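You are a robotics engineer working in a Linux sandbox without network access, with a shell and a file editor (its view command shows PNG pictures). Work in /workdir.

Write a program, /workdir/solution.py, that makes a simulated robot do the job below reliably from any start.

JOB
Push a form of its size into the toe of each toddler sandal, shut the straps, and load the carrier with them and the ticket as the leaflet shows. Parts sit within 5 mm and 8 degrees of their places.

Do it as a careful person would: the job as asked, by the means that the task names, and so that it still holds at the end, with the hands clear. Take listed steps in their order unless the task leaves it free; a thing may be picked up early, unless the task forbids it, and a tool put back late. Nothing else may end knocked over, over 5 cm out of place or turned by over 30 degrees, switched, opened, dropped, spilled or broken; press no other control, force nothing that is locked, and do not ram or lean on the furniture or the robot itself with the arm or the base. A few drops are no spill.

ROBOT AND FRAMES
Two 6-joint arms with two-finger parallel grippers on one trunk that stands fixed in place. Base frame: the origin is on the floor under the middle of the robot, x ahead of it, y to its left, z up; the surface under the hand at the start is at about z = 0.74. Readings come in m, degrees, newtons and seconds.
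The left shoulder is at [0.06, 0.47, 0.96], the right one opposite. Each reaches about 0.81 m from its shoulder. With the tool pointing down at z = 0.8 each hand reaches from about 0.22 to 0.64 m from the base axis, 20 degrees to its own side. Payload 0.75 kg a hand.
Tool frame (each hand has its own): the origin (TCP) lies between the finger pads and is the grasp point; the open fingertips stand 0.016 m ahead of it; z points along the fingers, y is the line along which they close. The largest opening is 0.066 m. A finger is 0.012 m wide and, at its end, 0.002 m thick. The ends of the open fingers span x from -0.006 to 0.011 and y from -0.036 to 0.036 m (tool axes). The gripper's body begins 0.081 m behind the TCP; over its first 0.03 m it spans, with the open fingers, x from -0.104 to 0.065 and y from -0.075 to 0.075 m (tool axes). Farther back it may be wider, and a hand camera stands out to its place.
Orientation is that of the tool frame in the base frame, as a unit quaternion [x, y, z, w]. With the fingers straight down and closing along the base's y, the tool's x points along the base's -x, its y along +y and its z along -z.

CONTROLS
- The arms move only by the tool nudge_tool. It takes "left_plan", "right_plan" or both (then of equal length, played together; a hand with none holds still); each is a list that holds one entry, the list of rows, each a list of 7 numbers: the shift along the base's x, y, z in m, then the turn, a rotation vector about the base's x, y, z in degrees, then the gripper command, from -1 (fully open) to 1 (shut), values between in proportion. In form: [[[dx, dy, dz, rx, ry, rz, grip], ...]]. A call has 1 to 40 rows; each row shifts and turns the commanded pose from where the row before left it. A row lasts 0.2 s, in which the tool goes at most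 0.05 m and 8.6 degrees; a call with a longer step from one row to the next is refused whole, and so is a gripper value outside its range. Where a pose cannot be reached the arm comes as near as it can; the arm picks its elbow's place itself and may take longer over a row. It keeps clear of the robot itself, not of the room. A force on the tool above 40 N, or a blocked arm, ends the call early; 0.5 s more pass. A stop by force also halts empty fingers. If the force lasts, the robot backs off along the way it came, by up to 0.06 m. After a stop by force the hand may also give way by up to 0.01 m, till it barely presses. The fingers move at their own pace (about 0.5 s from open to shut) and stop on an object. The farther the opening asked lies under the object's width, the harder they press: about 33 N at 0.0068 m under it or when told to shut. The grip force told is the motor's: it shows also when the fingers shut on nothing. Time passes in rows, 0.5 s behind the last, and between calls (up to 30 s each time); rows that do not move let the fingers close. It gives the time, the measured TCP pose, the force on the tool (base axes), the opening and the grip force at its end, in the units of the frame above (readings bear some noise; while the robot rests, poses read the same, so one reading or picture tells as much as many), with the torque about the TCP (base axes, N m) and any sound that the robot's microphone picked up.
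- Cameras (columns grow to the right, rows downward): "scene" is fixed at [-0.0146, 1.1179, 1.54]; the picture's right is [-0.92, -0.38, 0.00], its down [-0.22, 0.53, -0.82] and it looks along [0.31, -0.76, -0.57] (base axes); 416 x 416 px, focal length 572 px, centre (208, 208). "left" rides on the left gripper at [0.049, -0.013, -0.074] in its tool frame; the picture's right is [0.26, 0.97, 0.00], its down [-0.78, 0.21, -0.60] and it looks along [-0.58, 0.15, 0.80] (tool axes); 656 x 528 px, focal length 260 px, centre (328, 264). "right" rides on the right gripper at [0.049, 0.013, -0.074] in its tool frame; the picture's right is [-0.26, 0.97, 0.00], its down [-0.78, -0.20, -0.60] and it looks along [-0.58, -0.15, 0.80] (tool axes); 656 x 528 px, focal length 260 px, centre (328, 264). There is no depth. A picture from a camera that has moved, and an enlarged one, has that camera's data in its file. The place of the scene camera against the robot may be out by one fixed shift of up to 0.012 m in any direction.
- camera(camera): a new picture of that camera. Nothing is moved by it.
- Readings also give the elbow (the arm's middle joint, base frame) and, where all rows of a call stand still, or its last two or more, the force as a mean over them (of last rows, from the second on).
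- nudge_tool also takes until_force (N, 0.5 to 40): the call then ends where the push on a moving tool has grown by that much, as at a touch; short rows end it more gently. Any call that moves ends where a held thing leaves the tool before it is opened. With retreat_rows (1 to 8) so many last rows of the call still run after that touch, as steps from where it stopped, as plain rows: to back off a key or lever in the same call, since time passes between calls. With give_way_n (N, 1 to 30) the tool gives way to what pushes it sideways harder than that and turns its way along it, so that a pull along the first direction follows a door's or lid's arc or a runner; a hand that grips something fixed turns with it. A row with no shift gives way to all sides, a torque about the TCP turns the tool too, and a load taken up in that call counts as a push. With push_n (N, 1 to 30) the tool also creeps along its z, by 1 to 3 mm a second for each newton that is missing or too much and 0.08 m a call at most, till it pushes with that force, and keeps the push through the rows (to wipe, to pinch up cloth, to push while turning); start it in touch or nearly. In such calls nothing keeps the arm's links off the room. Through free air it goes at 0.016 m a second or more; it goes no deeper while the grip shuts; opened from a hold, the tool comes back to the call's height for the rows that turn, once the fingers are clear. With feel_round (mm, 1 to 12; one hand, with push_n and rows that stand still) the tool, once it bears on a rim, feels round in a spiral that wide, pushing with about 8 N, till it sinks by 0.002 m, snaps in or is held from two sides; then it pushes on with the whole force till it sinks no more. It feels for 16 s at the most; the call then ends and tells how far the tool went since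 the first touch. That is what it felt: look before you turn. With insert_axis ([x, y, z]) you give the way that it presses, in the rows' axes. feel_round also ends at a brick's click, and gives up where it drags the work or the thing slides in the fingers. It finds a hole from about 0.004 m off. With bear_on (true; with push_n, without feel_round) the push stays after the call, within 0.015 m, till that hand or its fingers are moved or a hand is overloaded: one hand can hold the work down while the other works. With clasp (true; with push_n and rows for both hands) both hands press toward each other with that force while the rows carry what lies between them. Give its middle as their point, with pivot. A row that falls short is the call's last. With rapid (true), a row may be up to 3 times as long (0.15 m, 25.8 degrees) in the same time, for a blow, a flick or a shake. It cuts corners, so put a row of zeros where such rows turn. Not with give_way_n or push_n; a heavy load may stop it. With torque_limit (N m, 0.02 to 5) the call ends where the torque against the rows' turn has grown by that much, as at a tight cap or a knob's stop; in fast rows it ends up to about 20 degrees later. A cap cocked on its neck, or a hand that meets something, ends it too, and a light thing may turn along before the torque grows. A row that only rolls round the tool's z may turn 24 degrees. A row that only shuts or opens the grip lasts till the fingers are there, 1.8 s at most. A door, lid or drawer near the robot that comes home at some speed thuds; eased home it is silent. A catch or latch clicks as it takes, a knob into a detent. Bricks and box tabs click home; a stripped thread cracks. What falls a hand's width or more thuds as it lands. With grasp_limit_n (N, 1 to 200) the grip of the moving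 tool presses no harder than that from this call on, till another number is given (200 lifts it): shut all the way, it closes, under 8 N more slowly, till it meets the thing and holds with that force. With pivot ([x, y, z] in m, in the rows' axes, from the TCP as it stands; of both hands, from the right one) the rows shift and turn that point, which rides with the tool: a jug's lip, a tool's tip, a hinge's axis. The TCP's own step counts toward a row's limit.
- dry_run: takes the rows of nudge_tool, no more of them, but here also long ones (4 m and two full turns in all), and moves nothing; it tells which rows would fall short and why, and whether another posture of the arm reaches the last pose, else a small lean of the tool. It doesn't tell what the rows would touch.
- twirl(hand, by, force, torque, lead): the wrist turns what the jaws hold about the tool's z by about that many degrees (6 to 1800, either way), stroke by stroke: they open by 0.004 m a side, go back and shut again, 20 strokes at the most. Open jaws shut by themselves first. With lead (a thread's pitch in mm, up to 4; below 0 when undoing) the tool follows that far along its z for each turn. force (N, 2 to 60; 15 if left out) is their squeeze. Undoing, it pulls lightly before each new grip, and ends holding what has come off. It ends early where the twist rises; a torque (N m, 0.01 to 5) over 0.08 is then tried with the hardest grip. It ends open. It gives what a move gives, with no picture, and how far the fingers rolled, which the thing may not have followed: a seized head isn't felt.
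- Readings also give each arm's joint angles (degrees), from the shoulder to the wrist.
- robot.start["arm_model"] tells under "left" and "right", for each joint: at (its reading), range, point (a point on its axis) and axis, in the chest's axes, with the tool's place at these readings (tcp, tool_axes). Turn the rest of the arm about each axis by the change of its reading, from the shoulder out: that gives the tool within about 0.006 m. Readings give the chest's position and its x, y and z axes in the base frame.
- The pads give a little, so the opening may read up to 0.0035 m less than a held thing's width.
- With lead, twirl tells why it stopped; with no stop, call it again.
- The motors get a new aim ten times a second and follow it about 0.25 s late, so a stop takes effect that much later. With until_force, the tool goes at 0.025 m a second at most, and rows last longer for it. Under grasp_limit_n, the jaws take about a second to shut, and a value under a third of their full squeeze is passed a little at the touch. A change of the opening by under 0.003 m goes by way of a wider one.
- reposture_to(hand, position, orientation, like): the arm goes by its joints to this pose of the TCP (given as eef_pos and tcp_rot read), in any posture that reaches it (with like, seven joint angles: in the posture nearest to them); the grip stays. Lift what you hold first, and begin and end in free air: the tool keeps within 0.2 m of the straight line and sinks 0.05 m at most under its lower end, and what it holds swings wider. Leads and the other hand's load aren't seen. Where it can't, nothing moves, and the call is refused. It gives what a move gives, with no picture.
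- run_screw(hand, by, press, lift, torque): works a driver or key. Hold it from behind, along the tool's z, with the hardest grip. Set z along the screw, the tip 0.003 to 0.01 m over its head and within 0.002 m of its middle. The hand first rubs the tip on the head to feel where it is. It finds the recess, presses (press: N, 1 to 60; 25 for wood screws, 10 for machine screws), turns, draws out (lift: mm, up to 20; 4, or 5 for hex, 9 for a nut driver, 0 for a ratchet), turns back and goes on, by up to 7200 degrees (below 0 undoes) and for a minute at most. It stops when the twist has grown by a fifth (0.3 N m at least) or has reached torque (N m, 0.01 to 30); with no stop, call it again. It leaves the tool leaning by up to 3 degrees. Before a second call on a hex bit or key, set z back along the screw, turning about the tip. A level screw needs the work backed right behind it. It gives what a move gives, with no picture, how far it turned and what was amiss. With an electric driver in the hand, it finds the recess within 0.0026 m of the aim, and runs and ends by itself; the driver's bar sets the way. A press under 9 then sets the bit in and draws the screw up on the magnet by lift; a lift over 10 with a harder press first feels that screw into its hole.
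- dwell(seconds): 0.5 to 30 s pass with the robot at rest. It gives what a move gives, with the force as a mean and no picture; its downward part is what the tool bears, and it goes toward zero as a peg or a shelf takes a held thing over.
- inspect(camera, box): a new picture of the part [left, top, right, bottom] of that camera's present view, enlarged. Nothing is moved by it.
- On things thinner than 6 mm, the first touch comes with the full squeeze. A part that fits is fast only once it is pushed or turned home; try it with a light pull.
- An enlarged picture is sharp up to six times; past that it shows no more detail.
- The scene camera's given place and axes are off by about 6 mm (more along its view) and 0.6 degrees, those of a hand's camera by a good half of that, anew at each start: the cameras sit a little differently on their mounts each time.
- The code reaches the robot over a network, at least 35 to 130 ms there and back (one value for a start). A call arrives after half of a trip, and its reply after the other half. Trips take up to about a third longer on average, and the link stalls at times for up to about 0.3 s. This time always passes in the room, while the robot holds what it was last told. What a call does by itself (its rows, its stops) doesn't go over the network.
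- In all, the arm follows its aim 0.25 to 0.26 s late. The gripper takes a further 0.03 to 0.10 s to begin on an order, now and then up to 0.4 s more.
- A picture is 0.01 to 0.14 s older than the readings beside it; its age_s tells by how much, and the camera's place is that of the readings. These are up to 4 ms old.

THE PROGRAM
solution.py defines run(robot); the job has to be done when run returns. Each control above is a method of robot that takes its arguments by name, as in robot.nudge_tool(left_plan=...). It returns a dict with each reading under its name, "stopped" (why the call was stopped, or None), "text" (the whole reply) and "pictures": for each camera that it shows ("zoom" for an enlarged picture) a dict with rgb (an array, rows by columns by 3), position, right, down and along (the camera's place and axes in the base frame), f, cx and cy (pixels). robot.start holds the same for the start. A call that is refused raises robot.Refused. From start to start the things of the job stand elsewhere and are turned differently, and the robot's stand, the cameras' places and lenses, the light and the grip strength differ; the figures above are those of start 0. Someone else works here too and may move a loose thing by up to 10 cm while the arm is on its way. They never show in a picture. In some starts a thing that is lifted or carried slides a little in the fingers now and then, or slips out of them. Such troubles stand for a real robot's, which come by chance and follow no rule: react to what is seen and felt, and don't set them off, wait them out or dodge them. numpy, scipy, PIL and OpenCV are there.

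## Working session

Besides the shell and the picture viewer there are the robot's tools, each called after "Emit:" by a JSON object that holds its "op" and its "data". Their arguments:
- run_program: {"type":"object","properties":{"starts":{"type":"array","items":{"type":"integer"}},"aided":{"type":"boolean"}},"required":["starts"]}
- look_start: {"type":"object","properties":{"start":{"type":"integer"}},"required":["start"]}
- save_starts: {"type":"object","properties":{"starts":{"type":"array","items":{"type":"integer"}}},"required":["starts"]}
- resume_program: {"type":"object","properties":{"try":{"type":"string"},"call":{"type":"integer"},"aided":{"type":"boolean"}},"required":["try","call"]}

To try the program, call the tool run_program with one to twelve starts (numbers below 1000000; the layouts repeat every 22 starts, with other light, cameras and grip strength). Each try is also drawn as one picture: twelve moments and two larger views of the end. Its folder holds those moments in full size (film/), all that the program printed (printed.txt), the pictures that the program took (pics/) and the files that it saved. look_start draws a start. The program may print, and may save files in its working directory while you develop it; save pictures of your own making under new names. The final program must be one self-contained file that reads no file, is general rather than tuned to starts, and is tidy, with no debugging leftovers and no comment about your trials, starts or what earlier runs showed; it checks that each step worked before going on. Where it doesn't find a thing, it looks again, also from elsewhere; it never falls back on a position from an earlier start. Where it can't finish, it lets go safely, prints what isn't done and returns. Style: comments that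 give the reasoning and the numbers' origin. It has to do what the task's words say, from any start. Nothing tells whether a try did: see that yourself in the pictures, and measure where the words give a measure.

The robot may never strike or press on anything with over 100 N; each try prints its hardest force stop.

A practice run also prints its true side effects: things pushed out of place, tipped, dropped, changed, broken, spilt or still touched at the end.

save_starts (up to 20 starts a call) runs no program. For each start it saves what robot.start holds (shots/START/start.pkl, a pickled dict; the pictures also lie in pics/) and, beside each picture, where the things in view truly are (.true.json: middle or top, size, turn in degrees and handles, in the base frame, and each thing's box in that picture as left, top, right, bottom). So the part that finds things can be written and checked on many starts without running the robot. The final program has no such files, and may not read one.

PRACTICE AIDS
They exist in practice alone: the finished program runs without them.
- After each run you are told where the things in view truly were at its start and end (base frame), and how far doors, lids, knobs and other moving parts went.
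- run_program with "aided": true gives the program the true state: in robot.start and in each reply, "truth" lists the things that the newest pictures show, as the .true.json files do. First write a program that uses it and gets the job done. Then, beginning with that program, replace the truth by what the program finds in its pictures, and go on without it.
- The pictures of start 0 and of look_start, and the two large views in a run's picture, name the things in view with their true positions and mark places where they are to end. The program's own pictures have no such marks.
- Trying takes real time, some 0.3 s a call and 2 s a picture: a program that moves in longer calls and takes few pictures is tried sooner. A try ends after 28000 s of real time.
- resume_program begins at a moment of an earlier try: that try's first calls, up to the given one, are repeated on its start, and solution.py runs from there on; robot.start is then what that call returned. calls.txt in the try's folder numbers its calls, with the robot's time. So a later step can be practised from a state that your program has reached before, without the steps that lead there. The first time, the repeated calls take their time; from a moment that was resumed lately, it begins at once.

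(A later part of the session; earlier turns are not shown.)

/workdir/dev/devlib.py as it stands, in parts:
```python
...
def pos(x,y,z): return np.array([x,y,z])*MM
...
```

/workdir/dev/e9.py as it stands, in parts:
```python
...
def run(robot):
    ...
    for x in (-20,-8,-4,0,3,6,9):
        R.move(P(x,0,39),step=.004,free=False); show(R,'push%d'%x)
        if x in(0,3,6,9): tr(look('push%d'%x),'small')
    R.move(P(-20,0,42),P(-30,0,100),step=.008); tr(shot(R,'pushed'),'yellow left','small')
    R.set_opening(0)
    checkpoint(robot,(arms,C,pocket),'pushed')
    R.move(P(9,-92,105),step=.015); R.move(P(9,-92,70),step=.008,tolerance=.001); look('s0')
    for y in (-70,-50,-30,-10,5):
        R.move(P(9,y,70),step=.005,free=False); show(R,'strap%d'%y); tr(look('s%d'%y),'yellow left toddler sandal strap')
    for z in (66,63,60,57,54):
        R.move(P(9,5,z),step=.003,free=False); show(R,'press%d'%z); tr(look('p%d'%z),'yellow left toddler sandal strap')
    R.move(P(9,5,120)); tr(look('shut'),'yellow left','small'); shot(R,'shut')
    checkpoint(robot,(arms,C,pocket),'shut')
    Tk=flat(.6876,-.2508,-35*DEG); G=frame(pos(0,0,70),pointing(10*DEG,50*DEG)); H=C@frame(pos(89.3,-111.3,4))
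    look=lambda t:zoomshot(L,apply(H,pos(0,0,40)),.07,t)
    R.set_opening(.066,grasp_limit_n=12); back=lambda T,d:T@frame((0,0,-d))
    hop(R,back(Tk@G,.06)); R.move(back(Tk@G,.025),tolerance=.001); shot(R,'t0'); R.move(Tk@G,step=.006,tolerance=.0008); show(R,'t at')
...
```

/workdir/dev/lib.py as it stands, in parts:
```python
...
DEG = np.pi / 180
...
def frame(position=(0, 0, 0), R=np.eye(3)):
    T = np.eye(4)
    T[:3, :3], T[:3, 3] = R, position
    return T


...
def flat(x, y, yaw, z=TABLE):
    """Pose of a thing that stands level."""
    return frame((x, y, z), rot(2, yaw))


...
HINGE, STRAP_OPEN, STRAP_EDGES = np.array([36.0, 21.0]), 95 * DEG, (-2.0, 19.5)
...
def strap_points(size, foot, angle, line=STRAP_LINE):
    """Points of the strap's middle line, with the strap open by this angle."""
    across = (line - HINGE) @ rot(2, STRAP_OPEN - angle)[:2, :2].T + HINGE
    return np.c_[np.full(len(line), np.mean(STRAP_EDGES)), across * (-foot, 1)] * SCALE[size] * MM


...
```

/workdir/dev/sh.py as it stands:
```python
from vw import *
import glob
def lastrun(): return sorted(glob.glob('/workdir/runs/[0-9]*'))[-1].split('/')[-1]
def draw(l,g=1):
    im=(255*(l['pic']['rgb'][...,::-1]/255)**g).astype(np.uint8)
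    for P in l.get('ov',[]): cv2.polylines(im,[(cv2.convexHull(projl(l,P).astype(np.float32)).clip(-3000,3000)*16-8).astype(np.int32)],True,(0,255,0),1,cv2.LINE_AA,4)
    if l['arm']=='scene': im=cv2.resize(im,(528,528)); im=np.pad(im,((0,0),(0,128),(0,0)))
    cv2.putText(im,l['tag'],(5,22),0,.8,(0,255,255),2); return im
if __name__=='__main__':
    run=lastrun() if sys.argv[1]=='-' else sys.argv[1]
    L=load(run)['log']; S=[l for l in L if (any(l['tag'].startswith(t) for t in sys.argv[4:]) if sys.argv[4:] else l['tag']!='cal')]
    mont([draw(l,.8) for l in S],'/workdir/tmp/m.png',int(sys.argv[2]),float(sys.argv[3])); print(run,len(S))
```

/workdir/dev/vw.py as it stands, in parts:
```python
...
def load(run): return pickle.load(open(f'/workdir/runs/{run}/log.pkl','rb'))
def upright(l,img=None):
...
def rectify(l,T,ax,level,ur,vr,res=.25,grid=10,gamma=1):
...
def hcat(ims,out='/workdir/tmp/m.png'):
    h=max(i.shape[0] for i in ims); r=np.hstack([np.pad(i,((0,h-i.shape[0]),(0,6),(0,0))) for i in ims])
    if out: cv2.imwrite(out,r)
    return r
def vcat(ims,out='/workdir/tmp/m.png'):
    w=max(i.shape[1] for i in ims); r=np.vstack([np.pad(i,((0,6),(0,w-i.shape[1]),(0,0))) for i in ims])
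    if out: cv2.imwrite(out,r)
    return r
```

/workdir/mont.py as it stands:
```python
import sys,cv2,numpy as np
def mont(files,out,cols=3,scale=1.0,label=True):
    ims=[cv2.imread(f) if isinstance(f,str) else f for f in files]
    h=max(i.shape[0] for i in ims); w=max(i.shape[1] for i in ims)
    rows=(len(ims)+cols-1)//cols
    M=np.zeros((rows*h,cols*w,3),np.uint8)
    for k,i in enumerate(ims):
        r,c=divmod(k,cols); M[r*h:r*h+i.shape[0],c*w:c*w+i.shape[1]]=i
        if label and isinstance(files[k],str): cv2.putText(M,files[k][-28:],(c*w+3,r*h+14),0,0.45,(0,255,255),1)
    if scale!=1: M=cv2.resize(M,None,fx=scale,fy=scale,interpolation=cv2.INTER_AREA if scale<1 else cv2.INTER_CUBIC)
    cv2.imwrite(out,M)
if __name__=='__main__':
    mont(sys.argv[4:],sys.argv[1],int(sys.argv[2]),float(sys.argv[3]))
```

```bash
cd /workdir && grep -v "stand\|0.311, 0.048" runs/019_start30/printed.txt | sed -e "s/'handles.*'now'/now/; s/, 'shut_open.*//; s/yellow left toddler //" | head -62 | cut -c1-150; cd dev; python3 sh.py - 4 .6 push s0 s-50 s-10 s5 p60 shut t1 t3 t4
```

```text
carrier [0.5281 0.0264 0.74  ] 1.4353961716209558
at r t129 [ 0.5647 -0.3823  0.78  ] err [-0.1  0.4 -0.1] [0.1 0.2 0.2] F [-14.9, -1.0, 2.9] op 0.0262 0.1 []
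low r t146 [ 0.4632 -0.059   0.7998] err [-0.3  0.   0.7] [-0.1  0.1  0.1] F [2.8, 3.4, -3.4] op 0.0043 33.3 []
down r t147 [ 0.4622 -0.0601  0.7866] err [-1.3 -1.   1.5] [-0.  -0.1  0.1] F [-5.1, -6.2, 5.8] op 0.0043 33.3 []
at r t184 [ 0.3616 -0.2115  0.7596] err [1.2 0.3 0.8] [ 0.2 -0.2 -0.1] F [7.8, 0.5, 8.9] op 0.0609 0.8 []
up r t188 [ 0.3624 -0.2121  0.8778] err [ 1.9 -0.4 -1. ] [ 0.1  0.  -0.2] F [0.8, 0.5, -6.9] op 0.0463 5.8 []
in r t205 [ 0.4852 -0.0328  0.8022] err [ 1.2 -0.1  3.1] [ 0.2 -0.3 -0.3] F [-7.0, -7.8, 4.1] op 0.0463 6.3 []
in r t207 [ 0.4908 -0.0295  0.7956] err [-0.3  3.1  6.5] [ 0.5 -0.6 -0. ] F [-9.7, -11.3, 6.9] op 0.0461 6.0 []
in r t208 [ 0.4972 -0.0286  0.7862] err [-2.   3.8  6.2] [ 0.3 -0.5  0.2] F [-11.4, -10.8, 7.5] op 0.0461 5.9 []
in r t209 [ 0.501  -0.0271  0.7855] err [-0.8  5.2  8.4] [ 0.4 -0.7  0.3] F [-16.0, -14.2, 9.0] op 0.0461 5.8 []
      T sandal [0.507, -0.033, 0.777] {'yaw': -83.0, 'tilt': 4}
      T small toe form [0.505, -0.036, 0.778] {'yaw': -81.0, 'tilt': 4}
      T sandal strap [0.527, -0.09, 0.797] {now: 95.6
push-20 r t226 [ 0.4858 -0.0328  0.7963] err [ 1.  -0.2 -0.1] [-0.2 -0.1 -0.2] F [-12.5, -14.9, 2.9] op 0.0141 0.2 []
push-8 r t227 [ 0.495  -0.0337  0.7972] err [-0.5 -1.3  0.8] [-0.2 -0.1 -0.3] F [-10.3, -10.9, 3.2] op 0.0141 0.0 []
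push-4 r t228 [ 0.499  -0.0327  0.7965] err [-0.  -0.4  0.1] [-0.3 -0.1  0.2] F [-14.7, -15.3, 3.6] op 0.0142 0.0 []
push0 r t229 [ 0.5022 -0.0331  0.7964] err [-0.4 -0.9 -0.1] [-0.2 -0.1  0.1] F [-13.9, -15.9, 3.3] op 0.0141 0.0 []
      T small toe form [0.543, -0.03, 0.778] {'yaw': -80.0, 'tilt': 5}
push3 r t230 [ 0.5053 -0.0322  0.7963] err [-0.   0.  -0.1] [-0.3 -0.   0.1] F [-14.0, -15.7, 3.0] op 0.0141 0.6 []
      T small toe form [0.546, -0.029, 0.778] {'yaw': -80.0, 'tilt': 4}
push6 r t231 [ 0.5079 -0.0326  0.7967] err [-0.1 -0.5  0.3] [-0.4  0.   0. ] F [-14.3, -15.2, 1.6] op 0.0141 0.0 []
      T small toe form [0.549, -0.029, 0.778] {'yaw': -80.0, 'tilt': 4}
push9 r t232 [ 0.5084 -0.0315  0.7967] err [-2.3  0.5  0.3] [-0.1  0.   0. ] F [-15.5, -15.9, 4.4] op 0.0144 0.7 []
      T small toe form [0.55, -0.029, 0.778] {'yaw': -80.0, 'tilt': 5}
      T sandal [0.508, -0.033, 0.777] {'yaw': -83.0, 'tilt': 4}
      T small toe form [0.549, -0.029, 0.778] {'yaw': -81.0, 'tilt': 4}
      T sandal strap [0.528, -0.092, 0.795] {now: 100.1
CHECKPOINT 113 pushed
strap-70 r t242 [ 0.5157 -0.0975  0.8292] err [ 3.4 -2.8  5.1] [-0.1 -0.5 -0.5] F [-13.0, -13.8, 5.6] op 0.0 25.2 []
      T sandal strap [0.529, -0.082, 0.801] {now: 81.9
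strap-50 r t244 [ 0.5123 -0.0773  0.8251] err [ 0.4 -0.5  0.9] [ 0.1 -0.1 -0. ] F [-11.9, -12.4, 2.0] op 0.0 25.1 []
      T sandal strap [0.527, -0.059, 0.808] {now: 61.1
strap-30 r t245 [ 0.511  -0.0599  0.8241] err [-0.4 -1.  -0. ] [ 0.2 -0.2 -0.3] F [-12.2, -14.2, 2.8] op 0.0 24.8 []
      T sandal strap [0.524, -0.039, 0.806] {now: 31.1
strap-10 r t247 [ 0.512  -0.0415  0.8242] err [ 1.1 -0.5  0.1] [-0.2 -0.  -0.2] F [-14.3, -15.7, 0.5] op 0.0 25.4 []
      T sandal strap [0.523, -0.025, 0.797] {now: 7.5
  NOTE t249 ['heard: click']
strap5 r t249 [ 0.5096 -0.0286  0.8249] err [-1.  -1.   0.7] [-0.2 -0.1  0.1] F [-14.5, -17.2, 0.9] op 0.0 24.9 ['heard: click']
      T sandal strap [0.523, -0.021, 0.793] {now: -0.0
press66 r t250 [ 0.5101 -0.0277  0.824 ] err [-0.4 -0.1  3.4] [-0.1 -0.3  0.2] F [2.4, 4.2, 8.9] op 0.0 25.4 []
      T sandal strap [0.523, -0.021, 0.793] {now: -0.0
press63 r t251 [ 0.5105 -0.0276  0.824 ] err [-0.1 -0.   6.1] [ 0.1 -0.3 -0.1] F [-15.9, -17.0, 5.7] op 0.0 25.2 []
      T sandal strap [0.524, -0.02, 0.793] {now: -0.0
press60 r t252 [ 0.5117 -0.0268  0.8239] err [1.1 0.8 8.7] [ 0.4 -0.6 -0. ] F [-8.5, -6.6, 9.2] op 0.0 25.2 []
      T sandal strap [0.525, -0.019, 0.793] {now: -0.0
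press57 r t253 [ 0.512  -0.0265  0.8239] err [ 1.5  1.1 11.3] [ 0.5 -0.7  0. ] F [-13.0, -13.0, 9.6] op 0.0 25.6 []
      T sandal strap [0.525, -0.019, 0.793] {now: -0.0
press54 r t254 [ 0.5128 -0.0255  0.8238] err [ 2.2  2.  14. ] [ 0.6 -0.9 -0. ] F [-13.0, -14.1, 12.4] op 0.0 25.1 []
      T sandal strap [0.526, -0.018, 0.793] {now: -0.0
      T sandal [0.513, -0.02, 0.777] {'yaw': -84.0, 'tilt': 4}
      T small toe form [0.555, -0.017, 0.779] {'yaw': -82.0, 'tilt': 4}
      T sandal strap [0.526, -0.018, 0.793] {now: -0.0
CHECKPOINT 139 shut
t at r t274 [ 0.6875 -0.2503  0.8101] err [-0.1  0.5  0.1] [-0.2  0.   0.2] F [-17.3, -10.2, 4.0] op 0.0658 0.0 []
t shut r t276 [ 0.6874 -0.2497  0.8103] err [-0.2  1.1  0.3] [-0. -0. -0.] F [-10.9, -6.6, 4.4] op 0.0518 9.7 []
t up r t280 [ 0.6894 -0.2494  0.8807] err [1.8 1.4 0.7] [-0.1 -0.3  0.2] F [-1.1, -1.0, -6.3] op 0.0518 9.4 []
      T lot ticket [0.692, -0.25, 0.856] {'yaw': -126.0, 'tilt': 1}
t over r t291 [ 0.6211 -0.0819  0.8371] err [0.9 0.7 1.1] [ 0.1 -0.1  0.2] F [14.0, 13.0, -8.0] op 0.0518 9.8 []
      T lot ticket [0.623, -0.082, 0.812] {'yaw': -89.0, 'tilt': 0}
t in r t293 [ 0.6212 -0.081   0.8309] err [1.  1.6 4.9] [ 0.6 -0.4 -0. ] F [-4.6, -3.8, 6.6] op 0.0517 9.9 []
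t in r t295 [ 0.6224 -0.0806  0.8307] err [ 2.2  2.  11.7] [ 0.4 -0.8  0.1] F [-10.5, -8.4, 10.3] op 0.0517 10.1 []
t in r t296 [ 0.6236 -0.0801  0.8301] err [ 3.3  2.5 16.1] [ 0.5 -1.4  0.4] F [-8.0, -5.9, 10.9] op 0.0517 9.7 []
019_start30 17
```

View /workdir/tmp/m.png

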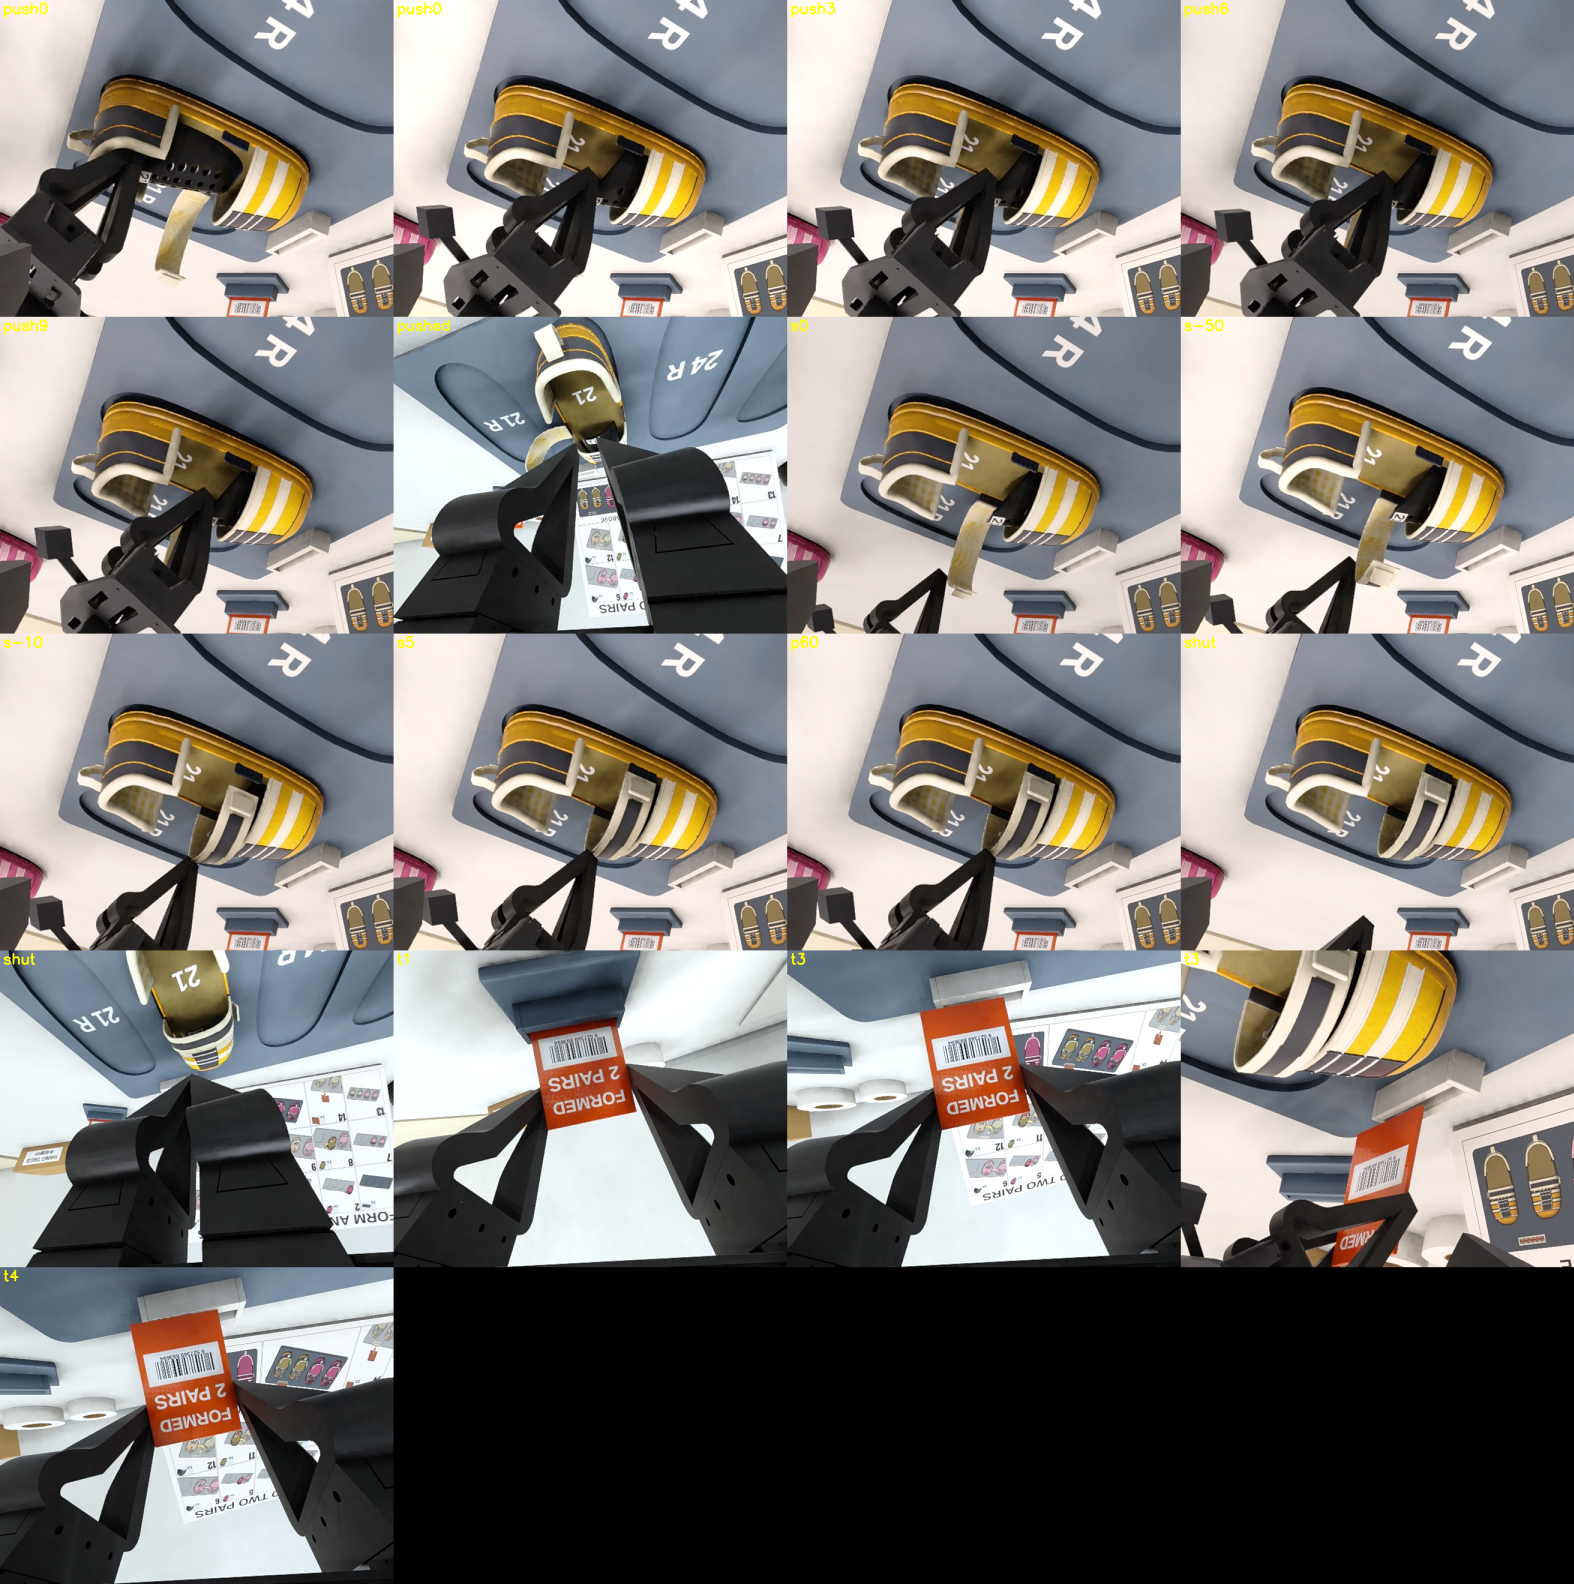

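```bash
cd /workdir/dev && python3 -c "
from vw import *
L=load('x11')['log']
print([ (l['tag'],l['arm'],l['opening'],list(l.keys())) for l in L[60:62]])
mont([upright(L[i]) for i in range(60,68)],'/workdir/tmp/m.png',4,.7)
"; grep -n "g_front" -B6 -A8 e5.py | head -40
```

```text
[('g_front', 'left', 0.0657, ['tag', 'arm', 'pic', 'joints', 'opening', 'pose', 'errors', 'mount', 'truth', 'other', 'other_op']), ('g_front', 'left', 0.0657, ['tag', 'arm', 'pic', 'joints', 'opening', 'pose', 'errors', 'mount', 'truth', 'other', 'other_op'])]
```

View /workdir/tmp/m.png

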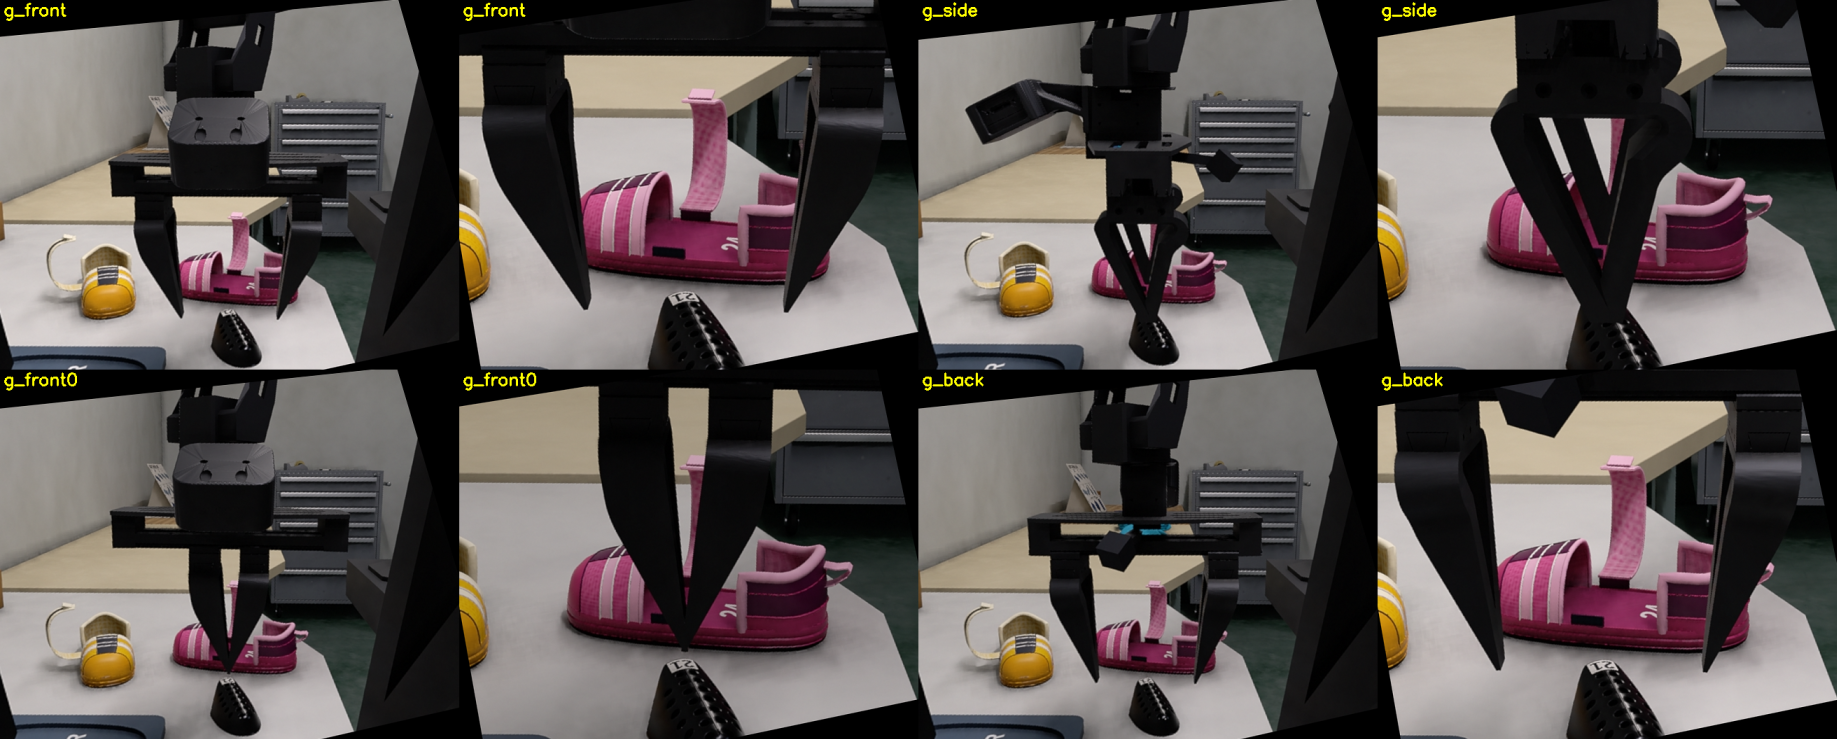

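```bash
cd /workdir/dev && python3 -c "
from vw import *
L=load('x11')['log']
S=flat(.3649,-.3596,-11.7*DEG)
def ov(im,P,ax,ur,vr,res):
    for p in P*1e3: cv2.circle(im,(int((p[ax[0]]-ur[0])/res),int((vr[1]-p[ax[1]])/res)),2,(0,0,255),-1)
    return im
a=ov(rectify(L[22],S,(1,2),-2,(-100,50),(0,105),res=.22),strap_points(24,1,STRAP_OPEN),(1,2),(-100,50),(0,105),.22)
b=rectify(L[22],S,(1,2),23.6,(-50,50),(0,60),res=.2,gamma=.6)
c=rectify(L[23],S,(0,2),0,(-105,-20),(0,70),res=.2)
M=load('019_start30')['log']; l=[l for l in M if l['tag']=='shut'][0]
S2=flat(.5116,-.0198,6*DEG,.749)@frame(pos(6.3,0,0))
d=ov(rectify(l,S2,(1,2),17.5,(-50,50),(0,70),res=.2),strap_points(21,1,0),(1,2),(-50,50),(0,70),.2)
vcat([hcat([a,b],None),hcat([c,d],None)])
"
```

```text
(no output)
```

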